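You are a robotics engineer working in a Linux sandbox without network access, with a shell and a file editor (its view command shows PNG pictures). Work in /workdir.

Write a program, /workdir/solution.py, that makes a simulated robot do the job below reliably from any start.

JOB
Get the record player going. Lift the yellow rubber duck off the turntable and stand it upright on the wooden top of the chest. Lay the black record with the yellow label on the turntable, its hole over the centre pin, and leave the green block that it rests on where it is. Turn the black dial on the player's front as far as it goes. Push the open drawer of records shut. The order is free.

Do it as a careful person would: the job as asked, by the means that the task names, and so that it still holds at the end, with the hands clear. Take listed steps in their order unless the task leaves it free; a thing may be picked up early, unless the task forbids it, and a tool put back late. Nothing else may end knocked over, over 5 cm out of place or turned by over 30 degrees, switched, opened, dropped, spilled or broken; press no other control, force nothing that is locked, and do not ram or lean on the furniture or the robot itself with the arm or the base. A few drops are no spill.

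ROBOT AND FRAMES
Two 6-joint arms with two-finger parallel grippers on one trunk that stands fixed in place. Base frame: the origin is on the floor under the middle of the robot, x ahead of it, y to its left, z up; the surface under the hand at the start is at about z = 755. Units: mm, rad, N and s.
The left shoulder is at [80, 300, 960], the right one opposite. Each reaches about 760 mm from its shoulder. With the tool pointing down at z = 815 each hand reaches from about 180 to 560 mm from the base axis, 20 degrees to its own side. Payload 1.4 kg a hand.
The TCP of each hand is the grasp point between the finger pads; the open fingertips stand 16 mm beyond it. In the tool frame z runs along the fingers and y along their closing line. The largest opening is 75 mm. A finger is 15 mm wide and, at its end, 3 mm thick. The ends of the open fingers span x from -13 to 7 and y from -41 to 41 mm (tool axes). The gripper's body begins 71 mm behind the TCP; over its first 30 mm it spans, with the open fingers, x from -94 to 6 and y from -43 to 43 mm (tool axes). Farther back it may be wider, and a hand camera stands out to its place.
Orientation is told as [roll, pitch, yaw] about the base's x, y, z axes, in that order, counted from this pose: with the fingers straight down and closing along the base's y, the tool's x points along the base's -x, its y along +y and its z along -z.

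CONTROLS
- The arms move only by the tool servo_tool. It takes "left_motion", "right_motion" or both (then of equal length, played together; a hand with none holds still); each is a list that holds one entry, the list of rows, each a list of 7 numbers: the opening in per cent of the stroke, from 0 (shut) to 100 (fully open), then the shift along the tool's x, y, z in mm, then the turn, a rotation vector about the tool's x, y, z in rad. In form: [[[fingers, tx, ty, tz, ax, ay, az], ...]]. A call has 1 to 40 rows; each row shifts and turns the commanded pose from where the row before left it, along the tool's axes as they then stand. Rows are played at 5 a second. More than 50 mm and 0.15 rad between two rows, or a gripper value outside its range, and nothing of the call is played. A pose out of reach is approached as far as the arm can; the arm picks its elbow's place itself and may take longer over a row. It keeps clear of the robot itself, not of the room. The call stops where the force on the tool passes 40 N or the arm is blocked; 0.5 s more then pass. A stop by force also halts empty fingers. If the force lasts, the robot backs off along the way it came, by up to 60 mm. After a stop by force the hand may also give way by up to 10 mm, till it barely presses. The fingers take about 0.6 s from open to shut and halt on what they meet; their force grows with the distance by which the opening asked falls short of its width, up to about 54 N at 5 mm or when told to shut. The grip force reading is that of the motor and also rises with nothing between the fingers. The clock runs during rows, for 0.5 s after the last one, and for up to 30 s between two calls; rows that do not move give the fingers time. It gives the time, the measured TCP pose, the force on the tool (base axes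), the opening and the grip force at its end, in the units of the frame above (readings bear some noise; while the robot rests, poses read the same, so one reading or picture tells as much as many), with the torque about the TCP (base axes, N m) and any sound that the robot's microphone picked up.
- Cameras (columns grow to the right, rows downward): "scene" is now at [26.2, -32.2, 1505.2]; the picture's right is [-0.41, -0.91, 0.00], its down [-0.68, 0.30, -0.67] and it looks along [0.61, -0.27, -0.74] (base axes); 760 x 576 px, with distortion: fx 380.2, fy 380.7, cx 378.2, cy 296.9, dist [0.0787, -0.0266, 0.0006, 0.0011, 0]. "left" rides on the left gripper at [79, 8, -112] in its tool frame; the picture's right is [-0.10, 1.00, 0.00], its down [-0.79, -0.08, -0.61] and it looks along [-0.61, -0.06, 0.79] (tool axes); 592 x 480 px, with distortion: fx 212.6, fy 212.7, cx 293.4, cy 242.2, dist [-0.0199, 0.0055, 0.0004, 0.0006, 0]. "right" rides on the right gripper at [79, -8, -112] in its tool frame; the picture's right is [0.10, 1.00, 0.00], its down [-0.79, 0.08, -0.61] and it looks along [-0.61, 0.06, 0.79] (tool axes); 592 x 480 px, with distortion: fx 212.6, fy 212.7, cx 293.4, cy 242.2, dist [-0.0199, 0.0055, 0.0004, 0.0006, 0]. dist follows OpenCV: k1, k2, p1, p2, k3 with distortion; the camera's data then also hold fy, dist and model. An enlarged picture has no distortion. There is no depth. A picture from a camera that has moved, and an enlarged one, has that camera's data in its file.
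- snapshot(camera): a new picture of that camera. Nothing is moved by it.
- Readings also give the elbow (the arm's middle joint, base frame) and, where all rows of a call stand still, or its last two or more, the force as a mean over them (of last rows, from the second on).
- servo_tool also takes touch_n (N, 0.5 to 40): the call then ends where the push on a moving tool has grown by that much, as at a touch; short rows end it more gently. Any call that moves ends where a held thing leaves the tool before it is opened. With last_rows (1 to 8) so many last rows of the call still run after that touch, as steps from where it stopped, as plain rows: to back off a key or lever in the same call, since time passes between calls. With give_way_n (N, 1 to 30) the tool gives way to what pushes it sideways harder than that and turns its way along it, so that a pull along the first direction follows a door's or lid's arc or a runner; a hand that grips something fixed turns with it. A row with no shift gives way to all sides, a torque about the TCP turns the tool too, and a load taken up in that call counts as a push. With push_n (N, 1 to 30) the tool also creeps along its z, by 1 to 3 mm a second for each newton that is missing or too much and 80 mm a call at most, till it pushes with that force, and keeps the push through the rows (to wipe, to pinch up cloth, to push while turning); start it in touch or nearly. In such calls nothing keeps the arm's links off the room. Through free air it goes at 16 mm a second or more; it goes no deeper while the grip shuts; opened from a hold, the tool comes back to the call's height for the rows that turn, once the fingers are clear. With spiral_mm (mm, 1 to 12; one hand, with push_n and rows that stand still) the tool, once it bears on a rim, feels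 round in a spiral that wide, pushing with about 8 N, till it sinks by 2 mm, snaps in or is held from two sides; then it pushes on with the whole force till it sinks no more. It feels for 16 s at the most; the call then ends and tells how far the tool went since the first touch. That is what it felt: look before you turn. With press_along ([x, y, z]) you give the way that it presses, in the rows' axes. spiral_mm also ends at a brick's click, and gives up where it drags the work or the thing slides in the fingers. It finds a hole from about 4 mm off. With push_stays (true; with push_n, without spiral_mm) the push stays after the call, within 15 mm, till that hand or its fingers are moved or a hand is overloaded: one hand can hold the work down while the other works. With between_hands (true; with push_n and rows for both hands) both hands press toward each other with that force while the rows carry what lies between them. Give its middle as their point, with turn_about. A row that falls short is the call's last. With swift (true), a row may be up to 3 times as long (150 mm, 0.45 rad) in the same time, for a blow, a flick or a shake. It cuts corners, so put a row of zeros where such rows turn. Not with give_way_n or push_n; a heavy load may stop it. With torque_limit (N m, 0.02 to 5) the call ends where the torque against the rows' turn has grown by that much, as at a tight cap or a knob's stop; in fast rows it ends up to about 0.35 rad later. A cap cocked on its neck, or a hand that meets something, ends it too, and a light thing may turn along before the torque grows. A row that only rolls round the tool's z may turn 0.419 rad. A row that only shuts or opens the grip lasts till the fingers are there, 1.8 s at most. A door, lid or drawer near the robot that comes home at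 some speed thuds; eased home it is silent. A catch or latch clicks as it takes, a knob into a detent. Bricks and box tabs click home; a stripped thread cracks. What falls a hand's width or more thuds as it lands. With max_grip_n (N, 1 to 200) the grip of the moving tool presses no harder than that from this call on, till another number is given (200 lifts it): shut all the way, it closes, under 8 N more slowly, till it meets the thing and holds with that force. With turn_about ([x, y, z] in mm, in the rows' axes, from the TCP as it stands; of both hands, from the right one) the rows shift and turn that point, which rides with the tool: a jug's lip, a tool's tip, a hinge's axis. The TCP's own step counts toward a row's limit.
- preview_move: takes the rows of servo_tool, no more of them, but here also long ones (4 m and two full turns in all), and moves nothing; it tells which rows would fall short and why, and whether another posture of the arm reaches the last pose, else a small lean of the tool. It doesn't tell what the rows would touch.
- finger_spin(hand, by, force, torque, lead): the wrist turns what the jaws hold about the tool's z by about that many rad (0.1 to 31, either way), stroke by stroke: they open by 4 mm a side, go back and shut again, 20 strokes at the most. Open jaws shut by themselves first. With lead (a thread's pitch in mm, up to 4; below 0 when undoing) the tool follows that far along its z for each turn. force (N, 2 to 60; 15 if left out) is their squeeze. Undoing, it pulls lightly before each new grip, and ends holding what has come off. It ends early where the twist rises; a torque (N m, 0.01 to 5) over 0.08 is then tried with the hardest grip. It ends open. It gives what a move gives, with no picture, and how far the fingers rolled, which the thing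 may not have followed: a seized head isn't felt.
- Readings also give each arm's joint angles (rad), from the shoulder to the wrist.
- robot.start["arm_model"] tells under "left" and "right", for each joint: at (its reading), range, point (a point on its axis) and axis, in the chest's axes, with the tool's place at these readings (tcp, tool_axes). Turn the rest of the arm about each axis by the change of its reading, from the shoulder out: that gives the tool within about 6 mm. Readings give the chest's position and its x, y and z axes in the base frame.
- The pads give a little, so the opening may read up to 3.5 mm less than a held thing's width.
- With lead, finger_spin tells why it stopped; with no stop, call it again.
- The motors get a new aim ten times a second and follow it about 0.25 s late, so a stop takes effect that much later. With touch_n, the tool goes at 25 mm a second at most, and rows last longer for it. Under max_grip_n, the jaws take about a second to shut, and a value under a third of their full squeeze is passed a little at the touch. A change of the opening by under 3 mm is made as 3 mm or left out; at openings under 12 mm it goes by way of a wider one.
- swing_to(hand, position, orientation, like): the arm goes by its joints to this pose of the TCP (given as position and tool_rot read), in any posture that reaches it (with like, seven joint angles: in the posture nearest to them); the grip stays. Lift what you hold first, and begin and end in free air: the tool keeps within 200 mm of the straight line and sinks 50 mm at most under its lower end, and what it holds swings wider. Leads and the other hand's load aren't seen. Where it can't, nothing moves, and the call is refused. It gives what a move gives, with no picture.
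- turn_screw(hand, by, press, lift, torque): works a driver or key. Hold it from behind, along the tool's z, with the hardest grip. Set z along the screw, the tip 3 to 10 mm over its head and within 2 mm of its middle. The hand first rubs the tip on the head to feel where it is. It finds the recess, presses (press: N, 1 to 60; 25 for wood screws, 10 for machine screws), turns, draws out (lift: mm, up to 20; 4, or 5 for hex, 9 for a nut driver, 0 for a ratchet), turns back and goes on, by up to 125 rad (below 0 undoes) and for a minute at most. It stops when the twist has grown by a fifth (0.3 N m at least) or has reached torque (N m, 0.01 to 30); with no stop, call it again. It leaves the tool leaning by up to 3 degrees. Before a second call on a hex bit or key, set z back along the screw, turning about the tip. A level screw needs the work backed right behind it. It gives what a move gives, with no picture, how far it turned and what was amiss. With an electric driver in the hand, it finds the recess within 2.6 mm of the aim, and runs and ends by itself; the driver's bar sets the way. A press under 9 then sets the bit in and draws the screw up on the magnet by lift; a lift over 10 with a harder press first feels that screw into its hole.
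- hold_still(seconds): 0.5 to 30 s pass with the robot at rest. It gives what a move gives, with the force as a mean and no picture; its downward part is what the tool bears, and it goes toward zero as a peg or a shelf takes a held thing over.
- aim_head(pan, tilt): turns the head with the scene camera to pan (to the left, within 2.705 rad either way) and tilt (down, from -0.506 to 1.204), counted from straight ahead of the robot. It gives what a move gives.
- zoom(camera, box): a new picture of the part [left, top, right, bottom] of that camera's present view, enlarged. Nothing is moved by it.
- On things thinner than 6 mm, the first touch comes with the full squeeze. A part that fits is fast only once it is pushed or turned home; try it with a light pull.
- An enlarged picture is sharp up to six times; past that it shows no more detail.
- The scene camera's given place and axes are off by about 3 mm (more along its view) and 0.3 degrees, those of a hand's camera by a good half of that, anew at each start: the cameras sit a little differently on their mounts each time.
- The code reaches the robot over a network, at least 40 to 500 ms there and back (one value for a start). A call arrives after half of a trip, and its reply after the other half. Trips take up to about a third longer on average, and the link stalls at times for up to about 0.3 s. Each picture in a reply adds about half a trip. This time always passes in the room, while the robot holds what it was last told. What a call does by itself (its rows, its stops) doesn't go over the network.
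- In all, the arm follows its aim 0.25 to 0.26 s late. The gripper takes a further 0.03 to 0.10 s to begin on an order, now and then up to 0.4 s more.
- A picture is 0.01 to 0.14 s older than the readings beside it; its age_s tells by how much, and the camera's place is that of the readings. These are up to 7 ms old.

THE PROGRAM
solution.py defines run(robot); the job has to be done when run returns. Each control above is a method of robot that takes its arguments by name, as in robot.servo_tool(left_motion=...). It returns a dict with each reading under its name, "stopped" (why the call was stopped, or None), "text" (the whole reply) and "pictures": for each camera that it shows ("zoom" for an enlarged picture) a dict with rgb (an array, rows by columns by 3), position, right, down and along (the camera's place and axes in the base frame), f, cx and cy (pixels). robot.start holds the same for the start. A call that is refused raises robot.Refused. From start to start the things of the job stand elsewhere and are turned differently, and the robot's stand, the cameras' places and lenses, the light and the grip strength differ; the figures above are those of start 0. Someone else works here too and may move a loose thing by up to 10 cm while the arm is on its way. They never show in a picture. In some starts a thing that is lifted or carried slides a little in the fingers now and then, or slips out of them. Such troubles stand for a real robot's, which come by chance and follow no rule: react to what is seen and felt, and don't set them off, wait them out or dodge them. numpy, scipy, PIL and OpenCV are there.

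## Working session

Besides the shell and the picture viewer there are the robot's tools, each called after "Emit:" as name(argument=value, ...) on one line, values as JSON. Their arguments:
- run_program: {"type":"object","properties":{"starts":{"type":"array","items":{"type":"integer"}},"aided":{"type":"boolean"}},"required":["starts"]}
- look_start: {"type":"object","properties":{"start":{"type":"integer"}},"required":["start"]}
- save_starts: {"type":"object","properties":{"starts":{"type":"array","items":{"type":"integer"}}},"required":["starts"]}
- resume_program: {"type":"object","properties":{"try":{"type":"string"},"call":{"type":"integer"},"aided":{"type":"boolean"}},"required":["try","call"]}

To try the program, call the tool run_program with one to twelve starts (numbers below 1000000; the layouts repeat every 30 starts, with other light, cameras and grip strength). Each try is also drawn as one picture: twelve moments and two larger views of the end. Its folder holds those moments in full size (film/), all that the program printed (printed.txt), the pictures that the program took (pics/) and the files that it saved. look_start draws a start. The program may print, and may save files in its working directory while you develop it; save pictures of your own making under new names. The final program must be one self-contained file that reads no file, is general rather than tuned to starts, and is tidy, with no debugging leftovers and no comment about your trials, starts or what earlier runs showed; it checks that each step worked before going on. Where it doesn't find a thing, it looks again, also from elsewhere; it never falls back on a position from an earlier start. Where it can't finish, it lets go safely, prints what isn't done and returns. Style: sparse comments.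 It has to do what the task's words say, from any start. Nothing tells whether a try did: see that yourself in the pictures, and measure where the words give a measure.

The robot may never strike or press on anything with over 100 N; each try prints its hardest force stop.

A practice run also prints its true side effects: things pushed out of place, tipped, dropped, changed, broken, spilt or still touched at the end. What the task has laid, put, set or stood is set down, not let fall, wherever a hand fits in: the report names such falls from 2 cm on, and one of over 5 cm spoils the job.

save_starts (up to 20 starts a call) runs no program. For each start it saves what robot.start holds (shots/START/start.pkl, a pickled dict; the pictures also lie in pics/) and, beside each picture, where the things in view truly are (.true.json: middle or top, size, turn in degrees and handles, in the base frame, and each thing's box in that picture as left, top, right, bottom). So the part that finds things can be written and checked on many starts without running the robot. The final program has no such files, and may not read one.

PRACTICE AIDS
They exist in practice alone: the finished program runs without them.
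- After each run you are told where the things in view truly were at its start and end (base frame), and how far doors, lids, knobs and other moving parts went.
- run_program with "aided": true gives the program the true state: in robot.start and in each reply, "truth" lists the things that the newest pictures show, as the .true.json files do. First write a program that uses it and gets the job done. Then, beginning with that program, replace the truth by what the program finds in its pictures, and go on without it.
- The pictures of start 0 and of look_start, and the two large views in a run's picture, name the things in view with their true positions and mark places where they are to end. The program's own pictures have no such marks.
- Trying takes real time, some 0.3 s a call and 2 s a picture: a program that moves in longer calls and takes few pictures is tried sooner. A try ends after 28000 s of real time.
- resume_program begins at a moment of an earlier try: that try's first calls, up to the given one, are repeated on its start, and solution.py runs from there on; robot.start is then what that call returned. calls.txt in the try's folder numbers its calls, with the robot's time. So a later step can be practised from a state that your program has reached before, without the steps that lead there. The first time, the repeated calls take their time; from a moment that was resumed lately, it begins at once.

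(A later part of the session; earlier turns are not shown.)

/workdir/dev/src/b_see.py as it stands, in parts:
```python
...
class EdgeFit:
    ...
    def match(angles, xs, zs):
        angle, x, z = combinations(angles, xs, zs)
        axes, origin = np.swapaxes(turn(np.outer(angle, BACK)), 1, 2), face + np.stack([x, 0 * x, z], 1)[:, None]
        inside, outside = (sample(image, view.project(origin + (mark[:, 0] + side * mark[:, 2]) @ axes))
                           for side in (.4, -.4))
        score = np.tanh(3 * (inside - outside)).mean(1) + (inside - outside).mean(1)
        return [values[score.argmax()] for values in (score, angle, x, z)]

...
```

```bash
cd /workdir/dev; python - <<'E'
import glob,re,itertools,collections
out=[]
for f in sorted(glob.glob('/workdir/runs/02[89]*/dev.txt')+glob.glob('/workdir/runs/03[3678]*/dev.txt')):
    L=[l.split()[2].startswith('settle') for l in open(f) if re.match(r'\s+#\d+ t\d',l)]
    c=collections.Counter(len(list(g)) for k,g in itertools.groupby(L) if k)
    out.append('%s:%d/%d'%(f.split('/')[-2].replace('_start','.'),c[4],sum(c.values())))
print(' '.join(out))
E
```

```text
028.122:0/3 028.124:2/10 028.125:1/5 028.129:1/11 028.135:1/8 028.137:3/10 028.138:0/8 028.141:2/10 028.147:0/6 028.149:1/7 029.130:1/9 029.131:0/11 029.132:3/12 029.133:0/12 029.134:4/12 029.136:1/9 029.140:4/10 029.142:3/8 029.143:2/9 029.144:1/10 029.145:0/9 029.146:2/10 033.208:1/9 033.210:6/12 033.227:4/12 033.240:1/10 033.257:4/11 033.287:3/12 036.316:3/13 037.316:9/21 038.316:7/17
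```

```bash
cd /workdir/dev; ls; cat mk.sh; wc -l src/*.py ../solution.py; diff -r src src_v8 | head -200
```

```text
ba.py
base.py
build.sh
c1.py
c2.py
d1.py
d2.py
ds.py
ducks.pkl
e1.pkl
e1.py
e2.py
e3.py
e4.py
e5.py
e6.py
ed1.py
ed2.py
ed3.py
ed4.py
ed5.py
ed6.py
ends.py
exp1.py
exp2.py
f1.txt
f2.txt
fake.py
g1.py
g2.py
g3.py
g4.py
g5.py
g6.py
geo.py
hook.py
hook_drop.py
hook_grip.py
hook_off.py
k1.pkl
k1.py
k2.py
k3.py
kin.py
l1.py
l2.py
lg.py
m0.jpg
m1.jpg
m2.jpg
m3.jpg
m4.jpg
main.py
main0.py
main_old.py
mk.sh
mont.py
motion.py
p1.py
p2.py
q1.py
q10.py
q11.py
q12.py
q13.py
q14.py
q15.py
q16.py
q17.py
q18.py
q19.py
q2.py
q20.py
q21.py
q22.py
q23.py
q24.py
q25.py
q26.py
q27.pkl
q27.py
q28.py
q29.py
q3.py
q30.py
q4.py
q5.py
q6.py
q7.py
q8.py
q9.py
r1.py
r10.py
r2.py
r3.py
r4.py
r5.py
r6.py
r7.py
r8.py
r9.py
s1.py
s2.py
s3.py
sh.sh
src
src_v1
src_v2
src_v3
src_v4
src_v5
src_v6
src_v7
src_v8
sub.py
t.jpg
t1.py
t2.py
t3.py
t4.py
table.py
tile.py
truth.py
v1.py
views.pkl
vis.py
x1.py
#!/bin/bash
cd /workdir/dev; cat src/a_arm.py src/b_see.py src/c_job.py > main.py; cat main.py "$@" > ../solution.py
   342 src/a_arm.py
   444 src/b_see.py
   825 src/c_job.py
  1611 ../solution.py
  3222 total
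diff -r src/b_see.py src_v8/b_see.py
318,321c318,321
< def fit_duck(view, guess, sigma, known=None, may_lean=True):
<     """Fits the duck to the yellow outline and the red beak around guess; returns overlap, place, axes."""
<     if known is None:
<         known, yaws, yaw_sigma, least_area = EYE, sweep_of(0, 315, 45), np.inf, 330
---
> def fit_duck(view, guess, sigma, known_yaw=None):
>     """Fits the upright duck to the yellow outline and the red beak around guess; returns overlap, place, yaw."""
>     if known_yaw is None:
>         yaws, yaw_sigma, least_area = sweep_of(0, 315, 45), np.inf, 330
323,324c323,324
<         yaws, yaw_sigma, least_area = sweep_of(-80, 80, 40), 0.5, 120
<     middle = guess + 35 * known[:, 2]
---
>         yaws, yaw_sigma, least_area = known_yaw + sweep_of(-80, 80, 40), 0.5, 120
>     middle = guess + 35 * UP
335c335
<         return 0., guess, known
---
>         return 0., guess, 0.
339,341c339,340
<     def pose(x):
<         axes = turn([*x[4:], 0]) @ known @ turn(x[3] * UP)
<         return guess + x[:3] + (known - axes) @ DUCK[0, :3], axes
---
>     def cover(x, softness):
>         return duck_cover(view, rays, guess + x[:3], turn(x[3] * UP), softness)
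344,349c343,346
<         leaning, x = len(x) > 4, np.r_[x, 0, 0][:6]
<         place, axes = pose(x)
<         miss = np.cross(place + axes @ (HEAD + 21 * BEAK) - view.position, beak_ray)
<         prior = x / [sigma, sigma, 1 + leaning, yaw_sigma, 0.3, 0.3]
<         cover = duck_cover(view, rays, place, axes, softness)
<         return np.r_[cover - target, prior, 4 * miss / np.sqrt(miss @ miss + 200)]
---
>         beak = guess + x[:3] + turn(x[3] * UP) @ (HEAD + 21 * BEAK)
>         miss = np.cross(beak - view.position, beak_ray)
>         prior = (x - [0, 0, 0, yaws.mean()]) / [sigma, sigma, 1, yaw_sigma]
>         return np.r_[cover(x, softness) - target, prior, 4 * miss / np.sqrt(miss @ miss + 200)]
352c349
<         return least_squares(misfit, x, x_scale=[1, 1, 1, .05, .05, .05][:len(x)], max_nfev=12, args=(softness,))
---
>         return least_squares(misfit, x, x_scale=[1, 1, 1, .05], max_nfev=12, args=(softness,))
354,364c351,354
<     def search(starts):
<         rough = sorted((solve(x, 3.) for x in starts), key=lambda r: r.cost)
<         place, axes = pose(np.r_[min((solve(r.x, 1.5) for r in rough[:3]), key=lambda r: r.cost).x, 0, 0][:6])
<         model = duck_cover(view, rays, place, axes, 1.)
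<         return np.minimum(model, target).sum() / max(np.maximum(model, target).sum(), least_area), place, axes
< 
<     found = search([0, 0, 0, yaw] for yaw in yaws)
<     if may_lean and 0.45 < found[0] < 0.89:
<         other = search([0, 0, 0, yaw, *lean[:2]] for yaw in yaws[::2] for lean in circle(0.5, 4))
<         return other if other[0] > found[0] + 0.03 else found
<     return found
---
>     rough = sorted((solve(np.array([0, 0, 0, yaw]), 3.) for yaw in yaws), key=lambda r: r.cost)
>     x = min((solve(r.x, 1.5) for r in rough[:3]), key=lambda r: r.cost).x
>     model = cover(x, 1.)
>     return np.minimum(model, target).sum() / max(np.maximum(model, target).sum(), least_area), guess + x[:3], x[3]
368c358
<     found = [(0., None, EYE)]
---
>     found = [(0., None, 0.)]
375c365
<                 found.append(fit_duck(view, guess, 15, may_lean=False))
---
>                 found.append(fit_duck(view, guess, 15))
diff -r src/c_job.py src_v8/c_job.py
24c24
<         self.duck, self.duck_axes = None, EYE
---
>         self.duck, self.duck_yaw = None, 0.
146c146
<             overlap, place, axes = fit_duck(close, place, 10)
---
>             overlap, place, yaw = fit_duck(close, place, 10)
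148c148
<                 self.duck, self.duck_axes, self.platter_bare = place, axes, floor_under(place) < MAT
---
>                 self.duck, self.duck_yaw, self.platter_bare = place, yaw, floor_under(place) < MAT
210c210
<             own = (points - self.duck) @ self.duck_axes
---
>             own = (points - self.duck) @ turn(self.duck_yaw * UP)
341c341
<             self.duck, self.duck_axes = turn(angle * UP) @ self.duck, turn(angle * UP) @ self.duck_axes
---
>             self.duck, self.duck_yaw = turn(angle * UP) @ self.duck, self.duck_yaw + angle
389c389
<         facing = self.duck_axes
---
>         facing = turn(self.duck_yaw * UP)
439c439
<         found = fit_duck(view, before, 1, self.duck_axes)
---
>         found = fit_duck(view, before, 1, self.duck_yaw)
444c444
<         _, self.duck, self.duck_axes = found
---
>         _, self.duck, self.duck_yaw = found
449,450c449,450
<         (foot, own), axes = self.hold, self.arm.pose()[1]
<         axes = tilted(axes @ own[:, 2]).T @ axes
---
>         (foot, up), axes = self.hold, self.arm.pose()[1]
>         axes = tilted(axes @ up).T @ axes
453,457c453,454
<         dip = tip + max(rad(10) + np.arcsin(axes[2, 2]), 0)
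<         axes = turn(np.outer(swing, UP)) @ turn(np.outer(dip, unit(np.cross(UP, axes[:, 2])))) @ axes
<         up = UP @ axes @ own
<         sole = (up @ DUCK[:, :3].T - np.linalg.norm(up[:, None] * DUCK[:, 3:], axis=2)).min(1)
<         p = np.stack([x, y, -sole - axes[:, 2] @ foot], 1)
---
>         axes = turn(np.outer(swing, UP)) @ turn(np.outer(tip, unit(np.cross(UP, axes[:, 2])))) @ axes
>         p = np.stack([x, y, 15 * np.sin(tip) - foot @ up], 1)
479c476
<         parts = self.duck + DUCK[:, :3] @ self.duck_axes.T
---
>         parts = self.duck + DUCK[:, :3] @ turn(self.duck_yaw * UP).T
481c478
<         self.held, self.hold, self.duck = 'duck', ((self.duck - p) @ axes, axes.T @ self.duck_axes), None
---
>         self.held, self.hold, self.duck = 'duck', ((self.duck - p) @ axes, UP @ axes), None
496,497c493,494
<         self.held, arm.load, self.duck_set_down = None, None, True
<         self.duck, self.duck_axes = p + axes @ self.hold[0], axes @ self.hold[1]
---
>         self.held, self.duck, arm.load = None, p + axes @ self.hold[0], None
>         self.duck_set_down = True
735,736c732
<         on_wood = self.duck is not None and floor_under(self.duck) == 0
<         return self.duck_set_down and on_wood and self.duck_axes[2, 2] > np.cos(rad(20))
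---
>         return self.duck_set_down and self.duck is not None and floor_under(self.duck) == 0
```

```bash
cd /workdir; sed -n 1,420p solution.py
```

```text
"""Gets the record player going: duck off, record on, drawer shut, dial turned.

Work is planned in the player's frame: origin on the chest top under the centre
pin, x to the right seen from the front, y towards the wall, z up (mm).
"""
from collections import Counter
from contextlib import contextmanager, suppress

import cv2
import numpy as np
from scipy.ndimage import binary_closing, binary_fill_holes, gaussian_filter1d
from scipy.optimize import least_squares
from scipy.spatial.transform import Rotation as Rot

rad = np.radians
EYE = np.eye(3)
BACK, UP = EYE[1:]


class Hitch(Exception):
    """A step did not go as planned."""


class Snag(Hitch):
    """The arm was held up where it now stands."""


def unit(v):
    return v / np.linalg.norm(v, axis=-1, keepdims=True)


def turn(vector):
    return Rot.from_rotvec(vector).as_matrix()


def tilted(normal):
    """The shortest turn that takes UP to normal."""
    return turn(np.cross(UP, normal) / np.sinc(np.arccos(np.clip(normal[2], -1, 1)) / np.pi))


def bearing(v):
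    return np.arctan2(v[..., 1], v[..., 0])


def angle_between(a, b):
    return Rot.from_matrix(np.swapaxes(a, -1, -2) @ b).magnitude()


def blend(p, axes, goal, goal_axes, parts):
    swing = Rot.from_matrix(goal_axes @ axes.T).as_rotvec()
    return p + np.outer(parts, goal - p), turn(np.outer(parts, swing)) @ axes


def variances(*sigmas):
    return np.diag(np.square(sigmas, dtype=float))


def combinations(*values):
    return [g.ravel() for g in np.meshgrid(*values, indexing='ij')]


def sweep_of(first, last, step):
    return rad(np.arange(first, last + step / 2, step))


def tool_axes(heading, pitch, roll):
    """Fingers along heading, pitched down; at roll 0 the camera hangs underneath."""
    heading, pitch, roll = np.broadcast_arrays(heading, pitch, roll)
    z = np.stack([np.cos(heading) * np.cos(pitch), np.sin(heading) * np.cos(pitch), -np.sin(pitch)], -1)
    level = np.stack([-np.sin(heading), np.cos(heading), 0 * heading], -1)
    x = np.cos(roll)[..., None] * np.cross(level, z) + np.sin(roll)[..., None] * level
    return np.stack([x, np.cross(z, x), z], -1)


# ---------------------------------------------------------------- arms

SIDE = {'left': 1., 'right': -1.}
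LOW = np.array([-2.583, -1.536, 0.035, -1.536, 0.035, -2.059])
HIGH = np.array([3.019, 2.059, 3.054, 1.536, 3.107, 2.059])
FRICTION = np.array([0.005, 0.011, 0.008, 0.006, 0.008, 0.006])
DOUBT = np.r_[.012, .012, .012, .07, .035, .07, np.repeat([.004, .006, .006], 3), 14, 14, 9, 2.5, 2.5, 2.5]
PASSING = np.repeat([0, 0, 1, 1, 0, 0, 1], 3)
UPPER, FORE, BEND = 264., np.hypot(245, 60), np.arctan2(60, 245)
WRIST, HAND, OFFSET, STROKE = 74., 166.3, 44., 75.
CAMERA = np.array([79., -8., -112.])


def forward(side, q):
    """TCP, tool axes and the points along the arm, in the base frame."""
    a = -side * q[..., 0]
    out = np.stack([np.cos(a), np.sin(a), 0 * a], -1)

    def dipped(t):
        return np.cos(t)[..., None] * out - np.sin(t)[..., None] * UP

    fore = q[..., 1] + q[..., 2] - np.pi / 2
    pitch = fore + q[..., 3]
    shoulder = np.array([60, 300 * side, 960]) + 20 * out
    elbow = shoulder + UPPER * dipped(q[..., 1] - np.pi / 2)
    hump = elbow + 60 * dipped(fore - np.pi / 2)
    knuckle = hump + 245 * dipped(fore)
    wrist = knuckle + WRIST * dipped(pitch)
    yaw, roll = side * (q[..., 4:5] - np.pi / 2), -side * q[..., 5:6]
    under = dipped(pitch + np.pi / 2)
    z = np.cos(yaw) * dipped(pitch) + np.sin(yaw) * np.cross(UP, out)
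    x = np.cos(roll) * under + np.sin(roll) * np.cross(z, under)
    axes = np.stack([x, np.cross(z, x), z], -1)
    return wrist + HAND * z + OFFSET * x, axes, (shoulder, elbow, hump, knuckle, wrist, under)


def inverse(side, p, axes):
    """Joint angles for a pose, and the reach that is left over."""
    x, z = axes[..., 0], axes[..., 2]
    wrist = p - HAND * z - OFFSET * x - [60, 300 * side, 960]
    a = bearing(wrist)
    out = np.stack([np.cos(a), np.sin(a), 0 * a], -1)
    yaw = np.arcsin(np.clip((z * np.cross(UP, out)).sum(-1), -1, 1))
    pitch = np.arctan2(-z[..., 2], (z * out).sum(-1))
    ahead = (wrist * out).sum(-1) - 20 - WRIST * np.cos(pitch)
    above = wrist[..., 2] + WRIST * np.sin(pitch)
    span = np.hypot(ahead, above)
    bend = np.arccos(np.clip((span ** 2 - UPPER ** 2 - FORE ** 2) / (2 * UPPER * FORE), -1, 1))
    lean = np.arctan2(ahead, above) - np.arctan2(FORE * np.sin(bend), UPPER + FORE * np.cos(bend))
    under = -np.sin(pitch)[..., None] * out - np.cos(pitch)[..., None] * UP
    roll = np.arctan2((x * np.cross(z, under)).sum(-1), (x * under).sum(-1))
    q = [-side * a, lean, bend + BEND, pitch - lean - bend - BEND + np.pi / 2, np.pi / 2 + side * yaw, -side * roll]
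    return np.stack(q, -1), UPPER + FORE - span


def joint_margin(q):
    return np.minimum(q - LOW, HIGH - q).min(-1)


def allowed(q):
    """Keeps the joints in range and the elbow on its side of full stretch."""
    return np.clip(q, LOW + 0.004 + [0, 0, BEND, 0, 0, 0], HIGH - 0.004)


def gripper_balls(side, width):
    """Rows of x, y, z, radius in tool axes, and 1 for what is meant to touch things."""
    balls = [(-OFFSET, 0, z, 30, 0) for z in (-105, -125, -145, -166)]
    balls += [(-86, 0, -105, 14, 0), (80, 8 * side, -119, 19, 0)]
    balls += [(x, 8 * side, -131, 8, 0) for x in (5, 30, 55)]
    for s in (1, -1):
        for z, back, thick in ((12, -7, 3), (-8, -22, 5), (-28, -43, 9), (-45, -63, 17), (-62, -88, 25)):
            balls += [(x, s * (width + thick) / 2, z, thick / 2, z > -30) for x in np.linspace(back, 5, 2 - back // 30)]
        balls += [(x, s * 37, z, 6, 0) for x in (-89, -59, -29, 1) for z in (-76, -87)]
    return np.array(balls, float)


class Arm:
    """Takes and gives true poses in the player's frame.

    error is a Kalman estimate of what the readings miss: lasting joint offsets, passing ones
    that change with the posture, a lasting turn and shift of the whole arm, and a passing shift.
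    """

    def __init__(self, robot, name):
        self.robot, self.name, self.side = robot, name, SIDE[name]
        self.reply = robot.start
        self.origin, self.frame = np.zeros(3), EYE
        self.error, self.doubt = np.zeros(len(DOUBT)), np.diag(DOUBT ** 2)
        self.aim = self.q
        self.opening = STROKE
        self.load = None
        self.heard = ''

    @property
    def q(self):
        return np.array(self.reply[self.name + '_joint angles'])[[0, 1, 3, 4, 5, 6]]

    @property
    def width(self):
        return self.reply[self.name + '_width']

    @property
    def squeeze(self):
        return self.reply[self.name + '_grasp_force']

    @property
    def force(self):
        return np.array(self.reply[self.name + '_contact_force']) @ self.frame

    @property
    def shoulder(self):
        return (np.array([60, 300 * self.side, 960]) - self.origin) @ self.frame

    def pose(self, q=None, error=None):
        e = self.error if error is None else error
        p, axes, _ = forward(self.side, (self.q if q is None else q) + e[:6] + e[6:12])
        frame = self.frame @ turn(e[12:15])
        return (p - self.origin) @ frame + e[15:18] + e[18:], frame.T @ axes

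    def solve(self, p, axes):
        e = self.error
        frame = self.frame @ turn(e[12:15])
        q, slack = inverse(self.side, self.origin + (p - e[15:18] - e[18:]) @ frame.T, frame @ axes)
        return q - e[:6] - e[6:12], slack

    def sensitivity(self, q):
        """How each error turns and shifts the hand's camera."""
        p, axes = self.pose(q)
        columns = []
        for step in 1e-4 * np.eye(len(DOUBT)):
            moved, turned = self.pose(q, self.error + step)
            swing = Rot.from_matrix(turned @ np.swapaxes(axes, -1, -2)).as_rotvec()
            columns.append(np.concatenate([swing, moved - p + (turned - axes) @ CAMERA], -1))
        return 1e4 * np.stack(columns, -1)

    def spread(self, q):
        effect = self.sensitivity(q)
        return effect @ self.doubt @ np.swapaxes(effect, -1, -2) + variances(.002, .002, .002, .7, .7, .7)

    def learn(self, correction, information):
        """Takes in a turn and shift of the hand's camera that was fitted with spread as its prior."""
        spread = self.spread(self.q)
        gain = self.doubt @ self.sensitivity(self.q).T @ np.linalg.inv(spread)
        self.error = self.error + gain @ correction
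        self.doubt = self.doubt - gain @ (spread - np.linalg.inv(information + np.linalg.inv(spread))) @ gain.T

    def fade(self, travel):
        keep = np.exp(-travel * PASSING / 1.2)
        self.error = self.error * keep
        self.doubt = self.doubt * np.outer(keep, keep) + np.diag((1 - keep ** 2) * DOUBT ** 2)

    def balls(self, q, opening=None, load=None, whole=False):
        """Centres, radii and touch flags of balls that cover the arm and its load."""
        p, axes = self.pose(q)
        shoulder, elbow, hump, knuckle, wrist, under = forward(self.side, q)[2]
        hand = gripper_balls(self.side, max(self.opening, self.width) if opening is None else opening)
        load = self.load if load is None else load
        if load is not None:
            hand = np.vstack([hand, np.c_[load, np.ones(len(load))]])
        links = [(wrist - 38 * under, 36), (wrist - 62 * under, 42), ((wrist + knuckle) / 2, 38)]
        links += [(knuckle + (hump - knuckle) * t, 40) for t in (0, .2, .4, .6)]
        if whole:
            links += [(elbow + (shoulder - elbow) * t, 55) for t in np.linspace(0, 1, 7)]
            links += [(hump, 58), (hump + (knuckle - hump) * .2, 52)]
        centres = p[..., None, :] + hand[:, :3] @ np.swapaxes(axes, -1, -2)
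        joints = (np.stack([c for c, _ in links], -2) - self.origin) @ self.frame + self.error[15:18]
        return (np.concatenate([centres, joints], -2), np.r_[hand[:, 3], [r for _, r in links]],
                np.r_[hand[:, 4], np.zeros(len(links))] > 0)

    def send(self, aims, openings=None, **options):
        """Plays rows through the given joint aims; returns why they were stopped, if they were."""
        p, axes, _ = forward(self.side, np.array([self.aim, *aims]))
        openings = [self.opening] * len(aims) if openings is None else openings
        rows = [np.r_[100 * w / STROKE, a.T @ d, Rot.from_matrix(a.T @ b).as_rotvec()].tolist()
                for w, d, a, b in zip(openings, np.diff(p, axis=0), axes, axes[1:])]
        before = self.q
        try:
            self.reply = self.robot.servo_tool(**{self.name + '_motion': [rows]}, **options)
        except self.robot.Refused as refusal:
            raise Hitch(f'a move was refused: {refusal}')
        self.fade(np.linalg.norm(self.q - before))
        self.heard += str(self.reply.get('heard', ''))
        stopped = self.reply['stopped']
        self.aim = self.q if stopped else aims[-1]
        if stopped and 'left the tool' in stopped and self.load is not None:
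            raise Hitch('the hand has lost its load')
        if not stopped and 'out of reach' in self.reply['text']:
            stopped = 'short of its pose'
            self.anchor()
        return stopped

    def anchor(self):
        """Rows are relative, so a command that has gone astray is set to the pose that is read."""
        self.aim = self.q
        position, orientation, like = ([float(v) for v in self.reply[f'{self.name}_{key}']]
                                       for key in ('position', 'tool_rot', 'joint angles'))
        with suppress(self.robot.Refused):
            self.reply = self.robot.swing_to(hand=self.name, position=position, orientation=orientation, like=like)

    def grip(self, opening, rows=1, **options):
        self.opening = opening
        for count in (rows, rows, 1):
            openings = np.linspace(np.clip(self.width, 0, STROKE), opening, count + 1)[1:]
            if not self.send([self.aim] * count, openings, **options):
                break

    def between(self, start, goal, step):
        p, axes, _ = forward(self.side, np.linspace(start, goal, 9))
        length = 8 * np.linalg.norm(np.diff(p, axis=0), axis=1).max()
        sweep = 8 * angle_between(axes[:-1], axes[1:]).max()
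        count = int(max(length, 300 * sweep, 250 * np.abs(goal - start).max()) / step) + 1
        return list(np.linspace(start, goal, count + 1)[1:])

    def follow(self, path, step=30., may_stop=False, **options):
        """Goes through joint waypoints, leading each joint by its friction."""
        last, aims = self.q, [self.aim]
        lead = np.clip(self.aim - last, -FRICTION, FRICTION)
        for goal in path:
            for q in self.between(last, goal, step):
                lead = np.clip(lead + 2 * (q - last), -FRICTION, FRICTION)
                aims += self.between(aims[-1], allowed(q + lead), 42)
                last = q
        for i in range(1, len(aims), 40):
            stopped = self.send(aims[i:i + 40], **options)
            if stopped and not may_stop:
                raise Snag(f'the {self.name} arm was {stopped}')
            if stopped:
                return stopped

    def settle(self, p, axes, within):
        """Leads the joints that friction has left short, but never so far that the hand would press hard."""
        for _ in range(4):
            now, now_axes = self.pose()
            if np.linalg.norm(now - p) + 60 * angle_between(now_axes, axes) < within:
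                break
            goal = allowed(self.solve(p, axes)[0])
            way, lead = np.sign(goal - self.q), self.aim - self.q
            needed = np.clip(way * lead, 0.6 * FRICTION, 2.5 * FRICTION)
            aim = np.where(np.abs(goal - self.q) > 0.0015, goal + way * needed, self.aim)
            stopped = self.send(self.between(self.aim, allowed(aim), 10))
            if stopped:
                raise Snag(f'the {self.name} arm was {stopped}')
        if np.linalg.norm(self.pose()[0] - p) > within + 7:
            self.anchor()
            raise Snag(f'the {self.name} hand did not get to its place')

    def trace(self, p, axes, step, **options):
        path, slack = self.solve(p, axes)
        if slack[-1] < -15 or joint_margin(path[-1]) < -0.08:
            raise Hitch('a pose is out of reach')
        path = allowed(path)
        if np.abs(np.diff(np.vstack([self.q, path]), axis=0)).max() > 0.6:
            path = path[-1:]
        return self.follow(path, step * 1.2, **options)

    def line(self, goal, goal_axes=None, step=15., within=None, **options):
        p, axes = self.pose()
        goal_axes = axes if goal_axes is None else goal_axes
        count = int(max(np.linalg.norm(goal - p), 300 * angle_between(axes, goal_axes)) / step) + 1
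        stopped = self.trace(*blend(p, axes, goal, goal_axes, np.linspace(0, 1, count + 1)[1:]), step, **options)
        if within and not stopped:
            self.settle(goal, goal_axes, within)
        return stopped

    def urge(self, shift, step=4.):
        """Shifts the command, not the hand: in touch, this presses harder."""
        p, axes = self.pose(self.aim)
        return self.send(self.between(self.aim, allowed(self.solve(p + shift, axes)[0]), step))

# ---------------------------------------------------------------- the things

DECK, MAT, BLOCK = 70.4, 84., 60.
PLAYER = (-130, -135, 0), (210, 135, 72)
RECORD, LABEL, HOLE = 87.5, 43.9, 19.
LEVEL = np.cos(rad(7))
DIAL = np.array([145., -146., 40.])
DRAWER_FRONT = -162.
DUCK = np.array([[-3., 0., 20.3, 34., 35.5, 20.2], [15.4, 0., 53.6, 20.4, 20.4, 20.8], [-29., 0., 23., 12., 27., 16.]])
HEAD, BEAK = DUCK[1, :3], np.array([0.99, 0., -0.14])


def outline(corners, face, step):
    """Edge points of a bright patch: place, tangent, way to the bright side, surface normal."""
    corners, rows = np.array(corners, float), []
    for a, b in zip(corners, np.roll(corners, -1, 0)):
        along, count = unit(b - a), max(3, int(np.linalg.norm(b - a) / step))
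        inward = np.cross(face, along)
        inward *= np.sign(inward @ (corners.mean(0) - a))
        rows += [[a + (b - a) * (i + .5) / count, along, inward, face] for i in range(count)]
    return np.array(rows)


def circle(radius, count):
    a = (np.arange(count) + .5) * 2 * np.pi / count
    return radius * np.stack([np.cos(a), np.sin(a), 0 * a], 1)


def ring(radius, z, bright_side, count):
    out = circle(1, count)
    return np.stack([radius * out + z * UP, np.cross(UP, out), bright_side * out, np.tile(UP, (count, 1))], 1)


def front_patch(x0, x1, z0, z1, y, step):
    return outline([(x0, y, z0), (x1, y, z0), (x1, y, z1), (x0, y, z1)], -BACK, step)


PLAYER_EDGES = np.concatenate([
    outline([(-120.3, -125.1, DECK), (200.1, -125.1, DECK), (200.1, 125.1, DECK), (-120.3, 125.1, DECK)], UP, 7),
    ring(96, MAT, 1, 100), front_patch(-110.2, 80.3, 19.6, 60.4, -135.6, 6)])
LABEL_EDGES = np.concatenate([ring(LABEL, 0, -1, 80), ring(HOLE, 0, 1, 30)])
TAG_EDGES = front_patch(-29.5, 56.5, -78.5, -58, DRAWER_FRONT - 0.7, 4)
TONE_ARM = np.array([(155, y, 125 - 0.24 * y, 8) for y in range(-50, 120, 11)]
                    + [(155, -67, 133, 17), (172, -67, 136, 12), (155, 85, 92, 22)])


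def floor_under(p):
    if np.hypot(p[0], p[1]) < 100:
        return MAT
    return DECK if -130 < p[0] < 210 and abs(p[1]) < 135 else 0.


def over_chest(p, inset=0.):
    return -208 + inset < p[0] < 668 - inset and -165 + inset < p[1] < 268 - inset


def box_distance(points, low, high):
    d = np.maximum(np.array(low) - points, points - np.array(high))
    return np.linalg.norm(np.maximum(d, 0), axis=-1) + np.minimum(d.max(-1), 0)


def post_distance(points, centre, radius, bottom, top):
    flat = np.stack([np.linalg.norm(points[..., :2] - centre[:2], axis=-1), points[..., 2]], -1)
    return box_distance(flat, (-radius, bottom), (radius, top))


def rod_distance(points, start, end):
    offset, along = points - start[..., None, :], (end - start)[..., None, :]
    part = np.clip((offset * along).sum(-1) / (along ** 2).sum(-1), 0, 1)
    return np.linalg.norm(offset - part[..., None] * along, axis=-1)


def robot_distance(points):
    """From the trunk and the folded left arm, for points in the base frame."""
    return np.minimum(box_distance(points, (-80, -433, 805), (161, 433, 871)),
                      box_distance(points, (-150, -90, 0), (130, 600, 1600)))
```

```bash
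cd /workdir; sed -n 420,790p solution.py
```

```text
def body_distance(points):
    """From the duck's body and tail, for points in the duck's own axes."""
    offset = points[..., None, :] - DUCK[::2, :3]
    size = np.linalg.norm(offset / DUCK[::2, 3:], axis=-1)
    return ((size - 1) * size / np.linalg.norm(offset / DUCK[::2, 3:] ** 2, axis=-1)).min(-1)


# ---------------------------------------------------------------- seeing

def sample(image, uv):
    flat = np.asarray(uv, np.float32).reshape(-1, 2)
    grid = np.concatenate([flat, np.zeros((-len(flat) % 512, 2), np.float32)]).reshape(-1, 512, 2)
    out = cv2.remap(image, grid, None, cv2.INTER_LINEAR)
    return out.reshape(-1, *image.shape[2:])[:len(flat)].reshape(*uv.shape[:-1], *image.shape[2:])


class View:
    """A picture with its camera; free is 0 where the robot hides the room."""

    def __init__(self, picture, white=None):
        rgb = picture['rgb'].astype(np.float32)
        if white is None:
            pixels = rgb[::4, ::4].reshape(-1, 3)
            pale = pixels[pixels.min(1) >= np.percentile(pixels.min(1), 65)]
            white = np.median(pale, 0) + 1
        self.white = white / white.mean()
        self.rgb = cv2.GaussianBlur(rgb / self.white, (0, 0), 0.6)
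        self.grey = np.ascontiguousarray(self.rgb[..., 1])
        self.chroma = np.maximum(self.rgb[..., :2].min(2) - self.rgb[..., 2], 0)
        self.yellow = self.chroma / (self.rgb.max(2) + 15)
        self.position = np.array(picture['position'], float)
        self.axes = np.array([picture['right'], picture['down'], picture['along']], float).T
        self.focal = np.array([picture['f'], picture.get('fy', picture['f'])])
        self.centre = np.array([picture['cx'], picture['cy']])
        self.dist = np.array(picture.get('dist', [0] * 5), float)
        self.size = np.array(rgb.shape[1::-1])
        self.free = np.ones(rgb.shape[:2], np.float32)

    def project(self, points):
        d = (points - self.position) @ self.axes
        x, y = (np.clip(d[..., i] / np.maximum(d[..., 2], 1), -2.5, 2.5) for i in (0, 1))
        r, (k1, k2, p1, p2, _) = x * x + y * y, self.dist
        s = 1 + k1 * np.minimum(r, 2.5) + k2 * np.minimum(r, 2.5) ** 2
        bent = [x * s + 2 * p1 * x * y + p2 * (r + 2 * x * x), y * s + p1 * (r + 2 * y * y) + 2 * p2 * x * y]
        return self.centre + self.focal * np.stack(bent, -1)

    def rays(self, uv):
        flat = (np.asarray(uv, float).reshape(-1, 1, 2) - self.centre) / self.focal
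        xy = cv2.undistortPoints(flat, EYE, self.dist).reshape(-1, 2)
        return unit(np.c_[xy, np.ones(len(xy))] @ self.axes.T)

    def at_height(self, ray, z):
        return self.position + ray * (z - self.position[2]) / min(ray[2], -1e-3)

    def hide_balls(self, centres, radii):
        depth = (centres - self.position) @ self.axes[:, 2]
        for uv, d, r in zip(self.project(centres), depth, radii):
            if d > 1.5 * r:
                cv2.circle(self.free, (int(uv[0]), int(uv[1])), int(self.focal[0] * (r + 4) / d), 0, -1)

    def hide_hull(self, points):
        points = points[unit(points - self.position) @ self.axes[:, 2] > 0.2]
        if len(points) > 2:
            cv2.fillConvexPoly(self.free, cv2.convexHull(self.project(points).astype(np.int32)), 0)

    def hide_gripper(self, p, axes, width):
        parts = [[(x, y, z) for x in (-96, 8) for y in (-43, 43) for z in (-69, -95)],
                 [(x, y, z) for x in (-76, -12) for y in (-31, 31) for z in (-90, -150)]]
        finger = ((13, -8, 4), (-28, -45, 10), (-58, -90, 27), (-78, -96, 28))
        for s in (1, -1):
            for pair in zip(finger, finger[1:]):
                parts.append([(x, s * (width / 2 + y), z) for z, back, t in pair for x in (back, 10) for y in (-1, t)])
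        for part in parts:
            self.hide_hull(p + np.array(part) @ axes.T)
        self.free = cv2.erode(self.free, np.ones((int(self.focal[0] / 100) * 2 + 1,) * 2))

    def yellow_blobs(self, level):
        """Pixel lists of the yellow patches, largest first."""
        mask = (self.yellow > level) & (self.chroma > 14 + 100 * (level - 0.2)) & (self.free > 0)
        mask = cv2.morphologyEx(mask.astype(np.uint8), cv2.MORPH_CLOSE, np.ones((3, 3)))
        _, labels, stats, _ = cv2.connectedComponentsWithStats(mask)
        order = [i for i in np.argsort(-stats[:, 4]) if i and stats[i, 4] > 30]
        return [np.argwhere(labels == i)[:, ::-1] for i in order[:25]]


class EdgeFit:
    """Moves an edge model, by a turn about pivot and a shift, onto the edges of a picture."""

    def __init__(self, view, image, free, edges, pivot, spread):
        self.view, self.image, self.free, self.edges, self.pivot = view, image, free, edges, pivot
        self.root, self.stiffness = np.linalg.cholesky(spread).T, np.linalg.inv(spread)
        self.x, self.support, self.seen, self.information = np.zeros(6), 0., 0, np.zeros((6, 6))

    def strain(self, x):
        return (x @ self.stiffness * x).sum(-1)

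    def move(self, points, x=None):
        x = self.x if x is None else x
        return (points - self.pivot) @ np.swapaxes(turn(x[..., :3]), -1, -2) + (self.pivot + x[..., 3:])[..., None, :]

    def undo(self, p, axes):
        back = turn(-self.x[:3])
        return self.pivot + back @ (p - self.pivot - self.x[3:]), back @ axes

    def visible(self, x):
        view, points = self.view, self.move(self.edges[:, 0], x)
        along, inward, face = (self.edges[:, i] @ turn(x[:3]).T for i in (1, 2, 3))
        uv, sight = view.project(points), unit(points - view.position)
        tangent = unit(view.project(points + 0.5 * along) - uv + 1e-9)
        normal = tangent[:, ::-1] * [-1, 1]
        normal *= np.sign(((view.project(points + 0.5 * inward) - uv) * normal).sum(1))[:, None]
        ok = (sight @ view.axes[:, 2] > 0.4) & ((sight * face).sum(1) < -0.02)
        ok &= (uv > 3).all(1) & (uv < view.size - 4).all(1) & (sample(self.free, uv) > 0.99)
        return self.edges[ok, 0], uv[ok], tangent[ok], normal[ok]

    def offsets(self, uv, tangent, normal, reach):
        blur = max(0.8, reach / 6)
        s = np.arange(-reach - 3, reach + 3.01, 0.5)
        line = uv[:, None] + normal[:, None] * s[:, None]
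        profile = np.mean([sample(self.image, line + k * tangent[:, None]) for k in (-1.5, 0, 1.5)], 0)
        slope = 2 * gaussian_filter1d(profile, 2 * blur, order=1, axis=1)
        contrast = slope / (gaussian_filter1d(profile, 3 * blur, axis=1) + 12)
        peak = (slope >= np.roll(slope, 1, 1)) & (slope > np.roll(slope, -1, 1)) & (np.abs(s) <= reach)
        score = peak * np.minimum(contrast, 0.15 + 0.2 * contrast) * np.exp(-0.5 * (s / reach) ** 2)
        k, i = np.arange(len(uv)), np.clip(score.argmax(1), 1, len(s) - 2)
        a, b, c, found = slope[k, i - 1], slope[k, i], slope[k, i + 1], score[k, i] > 0
        offset = s[i] + found * 0.25 * (a - c) / np.minimum(a - 2 * b + c, -1e-6)
        return offset, found * np.clip((contrast[k, i] - 0.02) / 0.04, 0, 1)

    def polish(self, x, reaches):
        steps = np.array([1e-4] * 3 + [0.02] * 3)
        for reach in reaches:
            points, uv, tangent, normal = self.visible(x)
            if len(points) < 8:
                return x, 0., 0, np.zeros((6, 6))
            offset, trust = self.offsets(uv, tangent, normal, reach)
            jacobian = ((self.view.project(self.move(points, x + np.diag(steps))) - uv) * normal).sum(-1).T / steps
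            change = np.zeros(6)
            for k in range(1, 7):
                weight = trust / 4 / (1 + ((offset - jacobian @ change) / max(0.5, reach * 0.6 ** k)) ** 2) ** 2
                information = jacobian.T @ (jacobian * weight[:, None])
                pull = jacobian.T @ (weight * offset) - self.stiffness @ x
                change = np.linalg.solve(information + self.stiffness, pull)
            x = x + change
        return x, (trust * np.exp(-0.5 * (offset - jacobian @ change) ** 2)).sum(), len(points), information

    def search(self, tries=3000, blur=3.5, reaches=(8, 5, 3, 2, 2)):
        points, _, _, normal = (part[::2] for part in self.visible(np.zeros(6)))
        if len(points) < 4:
            return self
        smooth = cv2.GaussianBlur(np.log(self.image + 15), (0, 0), blur)
        slope = np.dstack([cv2.Sobel(smooth, cv2.CV_32F, 1, 0), cv2.Sobel(smooth, cv2.CV_32F, 0, 1)]) * blur / 8
        slope *= (self.free / (np.linalg.norm(slope, axis=2) + 0.1))[..., None]
        random = np.random.default_rng(0)

        def rate(x):
            match = (sample(slope, self.view.project(self.move(points, x))) * normal).sum(-1)
            return np.maximum(match, -0.1).mean(1) - 0.004 * self.strain(x)

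        x = random.normal(size=(tries, 6)) @ self.root
        x = x[np.argsort(-rate(x))[:24]]
        for scale in (.3, .2, .12):
            near = x[:, None] + random.normal(size=(24, 40, 6)) @ self.root * scale * (np.arange(40) > 0)[:, None]
            x = near[np.arange(24), rate(near.reshape(-1, 6)).reshape(24, 40).argmax(1)]
        fits = [self.polish(guess, reaches) for guess in [np.zeros(6), *x[np.argsort(-rate(x))[:5]]]]
        self.x, self.support, self.seen, self.information = max(fits, key=lambda f: f[1] - 0.5 * self.strain(f[0]))
        return self


def placed(edges, origin, axes):
    edges = edges @ axes.T
    edges[:, 0] += origin
    return edges


def fit_player(view, pivot, spread, origin=np.zeros(3), axes=EYE, **options):
    free = view.free * (cv2.dilate(view.yellow, np.ones((5, 5))) < 0.36)
    return EdgeFit(view, view.grey, free, placed(PLAYER_EDGES, origin, axes), pivot, spread).search(**options)


def find_player(view, top=755., cell=8.):
    """Matches the pale deck, dark mat and wooden rim in a plan view; returns support, origin, axes."""
    xs, ys = np.arange(-400, 1250, cell), np.arange(-1200, 1200, cell)
    plan = np.stack([*np.meshgrid(xs, ys), np.full((len(ys), len(xs)), top + 76)], -1)
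    ahead = unit(plan - view.position) @ view.axes[:, 2] > 0.55
    colour = np.log(sample(view.rgb, view.project(plan)) * ahead[..., None] + 15)
    light, red = colour[..., 1], colour[..., 0] - colour[..., 1]
    gx, gy = np.meshgrid(*[np.arange(-34, 35) * cell] * 2)
    radius, guesses = np.hypot(gx, gy), []

    def mean(image, mask):
        return cv2.filter2D(image, -1, (mask / mask.sum()).astype(np.float32))

    dark = mean(light, (radius < 90) & (radius > 45))
    for a in sweep_of(0, 355, 5):
        x, y = gx * np.cos(a) + gy * np.sin(a), gy * np.cos(a) - gx * np.sin(a)
        outside = np.maximum(np.abs(x - 40) - 160, np.abs(y) - 125)
        deck, rim = (outside < -4) & (radius > 106), (outside > 4) & (outside < 30) & (y < 110)
        pale = mean(light, deck)
        spread = np.sqrt(np.maximum(mean(light * light, deck) - pale * pale, 0))
        score = pale - np.maximum(dark, mean(light, rim)) - 0.7 * spread
        score += 2 * np.minimum(mean(red, rim) - mean(red, deck), 0.3)
        i, j = np.unravel_index(score.argmax(), score.shape)
        guesses.append((score[i, j], np.array([xs[j], ys[i], top]), turn(a * UP)))
    found = []
    for sector in range(0, 72, 9):
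        _, origin, axes = max(guesses[sector:sector + 9], key=lambda g: g[0])
        fit = fit_player(view, origin, variances(.003, .003, .06, 10, 10, 6), origin, axes, tries=600, blur=2.)
        found.append((fit.support, origin + fit.x[3:], turn(fit.x[2] * UP) @ axes))
    return max(found, key=lambda f: f[0])


def duck_cover(view, rays, place, axes, softness):
    """How far each ray meets the duck, from 0 to 1."""
    eye, local, depth = (view.position - place) @ axes, rays @ axes, []
    for part in DUCK:
        a, b = (eye - part[:3]) / part[3:], unit(local / part[3:])
        depth.append((1 - np.sqrt(np.maximum(a @ a - (b @ a) ** 2, 0))) * part[3:].mean())
    return 0.5 + 0.5 * np.tanh(np.max(depth, 0) / softness)


def duck_patch(view, uv, free):
    """Tells for a grid of pixels how far each shows the duck, and which show its beak."""
    yellow, chroma, rgb = (sample(image, uv) for image in (view.yellow, view.chroma, view.rgb))
    ground, level = np.percentile(yellow[free], [40, 95])
    pure, strong = (yellow - ground) / (level - ground + 1e-6), chroma / (np.percentile(chroma[free], 95) + 1e-6)
    duck = np.clip(4 * np.minimum(pure - 0.52, strong - 0.38) + 0.5, 0, 1)
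    body = duck > 0.5
    if level < max(0.25, ground + 0.05) or not body.any():
        return None
    red, green = rgb[..., 0], rgb[..., 1]
    enclosed = binary_closing(np.pad(body, 12), np.ones((3, 3)), 8)[12:-12, 12:-12]
    glare = enclosed & (green >= np.percentile(green[body], 60))
    hue = green / (red + 1)
    beak = enclosed & free & (hue < np.median(hue[body]) - 0.15) & (red > 0.7 * np.median(red[body]))
    return np.where(binary_fill_holes(body | glare | beak) & ~body, 1, duck), beak


def fit_duck(view, guess, sigma, known=None, may_lean=True):
    """Fits the duck to the yellow outline and the red beak around guess; returns overlap, place, axes."""
    if known is None:
        known, yaws, yaw_sigma, least_area = EYE, sweep_of(0, 315, 45), np.inf, 330
    else:
        yaws, yaw_sigma, least_area = sweep_of(-80, 80, 40), 0.5, 120
    middle = guess + 35 * known[:, 2]
    sight = unit(middle - view.position)
    across = unit(np.cross(sight, UP))
    steps = np.linspace(-75, 75, 56)[:, None]
    points = middle + (steps * across)[:, None] + steps * np.cross(sight, across)
    uv, rays = view.project(points), unit(points - view.position)
    free = sample(view.free, uv) > 0.99
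    if guess[2] < DECK / 2:
        free &= box_distance(points[:, :, None] - np.outer(np.arange(20, 200, 8), sight), *PLAYER).min(2) > 5
    patch = duck_patch(view, uv, free) if free.mean() > 0.1 else None
    if patch is None:
        return 0., guess, known
    target, beak_rays, rays = patch[0][free], rays[patch[1]], rays[free]
    beak_ray = unit(np.median(beak_rays, 0)) if len(beak_rays) > 10 else np.zeros(3)

    def pose(x):
        axes = turn([*x[4:], 0]) @ known @ turn(x[3] * UP)
        return guess + x[:3] + (known - axes) @ DUCK[0, :3], axes

    def misfit(x, softness):
        leaning, x = len(x) > 4, np.r_[x, 0, 0][:6]
        place, axes = pose(x)
        miss = np.cross(place + axes @ (HEAD + 21 * BEAK) - view.position, beak_ray)
        prior = x / [sigma, sigma, 1 + leaning, yaw_sigma, 0.3, 0.3]
        cover = duck_cover(view, rays, place, axes, softness)
        return np.r_[cover - target, prior, 4 * miss / np.sqrt(miss @ miss + 200)]

    def solve(x, softness):
        return least_squares(misfit, x, x_scale=[1, 1, 1, .05, .05, .05][:len(x)], max_nfev=12, args=(softness,))

    def search(starts):
        rough = sorted((solve(x, 3.) for x in starts), key=lambda r: r.cost)
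        place, axes = pose(np.r_[min((solve(r.x, 1.5) for r in rough[:3]), key=lambda r: r.cost).x, 0, 0][:6])
        model = duck_cover(view, rays, place, axes, 1.)
        return np.minimum(model, target).sum() / max(np.maximum(model, target).sum(), least_area), place, axes

    found = search([0, 0, 0, yaw] for yaw in yaws)
    if may_lean and 0.45 < found[0] < 0.89:
        other = search([0, 0, 0, yaw, *lean[:2]] for yaw in yaws[::2] for lean in circle(0.5, 4))
        return other if other[0] > found[0] + 0.03 else found
    return found


def find_duck(view):
    found = [(0., None, EYE)]
    for blob in view.yellow_blobs(0.22) + view.yellow_blobs(0.33) + view.yellow_blobs(0.5):
        ray = unit(view.rays(blob).mean(0))
        for floor in (MAT, DECK, 0.):
            guess = view.at_height(ray, floor + 32) - 32 * UP
            area = len(blob) * (np.linalg.norm(guess - view.position) / view.focal[0]) ** 2
            if over_chest(guess) and floor_under(guess) == floor and 1200 < area < 20000:
                found.append(fit_duck(view, guess, 15, may_lean=False))
    return max(found, key=lambda f: f[0])


def fit_label(view, guess, spread, normal=UP, **options):
    """Returns the share of the label's edge that was found, its centre and its normal."""
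    edges = placed(LABEL_EDGES, guess, tilted(normal))
    fit = EdgeFit(view, view.chroma, view.free, edges, guess, spread).search(**options)
    return fit.support / len(edges), guess + fit.x[3:], turn(fit.x[:3]) @ normal


def label_guesses(view, rays, heights):
    """Level at the given heights, where None is the height that the patch's width tells, or leaning."""
    ray = unit(rays.mean(0))

    def by_width(across):
        low, high = np.percentile(np.arctan2(rays @ across, rays @ ray), [0.5, 99.5])
        return view.position + unit(ray + across * (low + high) / 2) * 0.97 * LABEL / np.sin((high - low) / 2 + 1e-4)

    centre = by_width(unit(np.cross(ray, UP)))
    if -120 < centre[2] < 200:
        yield from ((centre if z is None else view.at_height(ray, z), UP) for z in heights)
    (_, minor, major), ways = np.linalg.eigh(np.cov(rays.T) + 1e-12 * EYE)
    centre = by_width(ways[:, 2])
    normal = unit(np.sign(ways[2, 1]) * ways[:, 1] * np.sqrt(major - minor) - ray * np.sqrt(minor))
    if -60 < centre[2] < 220 and 0.6 < normal[2] < LEVEL:
        yield centre, normal


def find_label(view, heights):
    found = [(0., None, UP)]
    for blob in view.yellow_blobs(0.2) + view.yellow_blobs(0.45):
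        for guess, normal in label_guesses(view, view.rays(blob), heights):
            spread = variances(.04, .04, .001, 6, 6, 6) * (1 if normal[2] > LEVEL else 6)
            if over_chest(guess, -30):
                found.append(fit_label(view, guess, spread, normal, tries=500, blur=2.))
    return max(found, key=lambda f: f[0] * (1 if f[2][2] > LEVEL else 0.9 * (f[0] > 0.65)))


def dial_angle(view):
    """The turn of the dial, told by the white mark on its wing; None where the mark is not seen."""
    face = DIAL - 11 * BACK
    scale = view.focal[0] / np.linalg.norm(face - view.position)
    image = cv2.GaussianBlur(np.log(view.grey + 15), (0, 0), 0.35 * scale)
    mark = front_patch(-1.1, 1.1, 4, 12.2, 0, 1)

    def match(angles, xs, zs):
        angle, x, z = combinations(angles, xs, zs)
        axes, origin = np.swapaxes(turn(np.outer(angle, BACK)), 1, 2), face + np.stack([x, 0 * x, z], 1)[:, None]
        inside, outside = (sample(image, view.project(origin + (mark[:, 0] + side * mark[:, 2]) @ axes))
                           for side in (.4, -.4))
        score = np.tanh(3 * (inside - outside)).mean(1) + (inside - outside).mean(1)
        return [values[score.argmax()] for values in (score, angle, x, z)]

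    _, angle, x, z = match(sweep_of(-12, 78, 3), *[np.linspace(-5, 5, 26)] * 2)
    fine = np.linspace(-1, 1, 21)
    score, angle, _, _ = match(angle + rad(5) * fine, x + 0.8 * fine, z + 0.8 * fine)
    return angle if score > 1.15 else None


def drawer_gap(view):
    """How far the drawer stands open, told by its white tag; None where the tag is not seen."""
    gaps = np.arange(-10., 200.)
    points, inward = TAG_EDGES[:, 0] - gaps[:, None, None] * BACK, TAG_EDGES[:, 2]
    inside, outside = (view.project(points + 3 * s * inward) for s in (1, -1))
    contrast = np.log((sample(view.grey, inside) + 10) / (sample(view.grey, outside) + 10))
    score = (np.minimum(contrast, 0.4) * sample(view.free, outside)).mean(1)
    # The tags of the drawers below look like this one farther out, so the first match counts.
    matches = gaps[score > max(0.2, 0.8 * score.max())]
    return matches[matches < matches[0] + 8].mean() if len(matches) else None


# ---------------------------------------------------------------- the job
```

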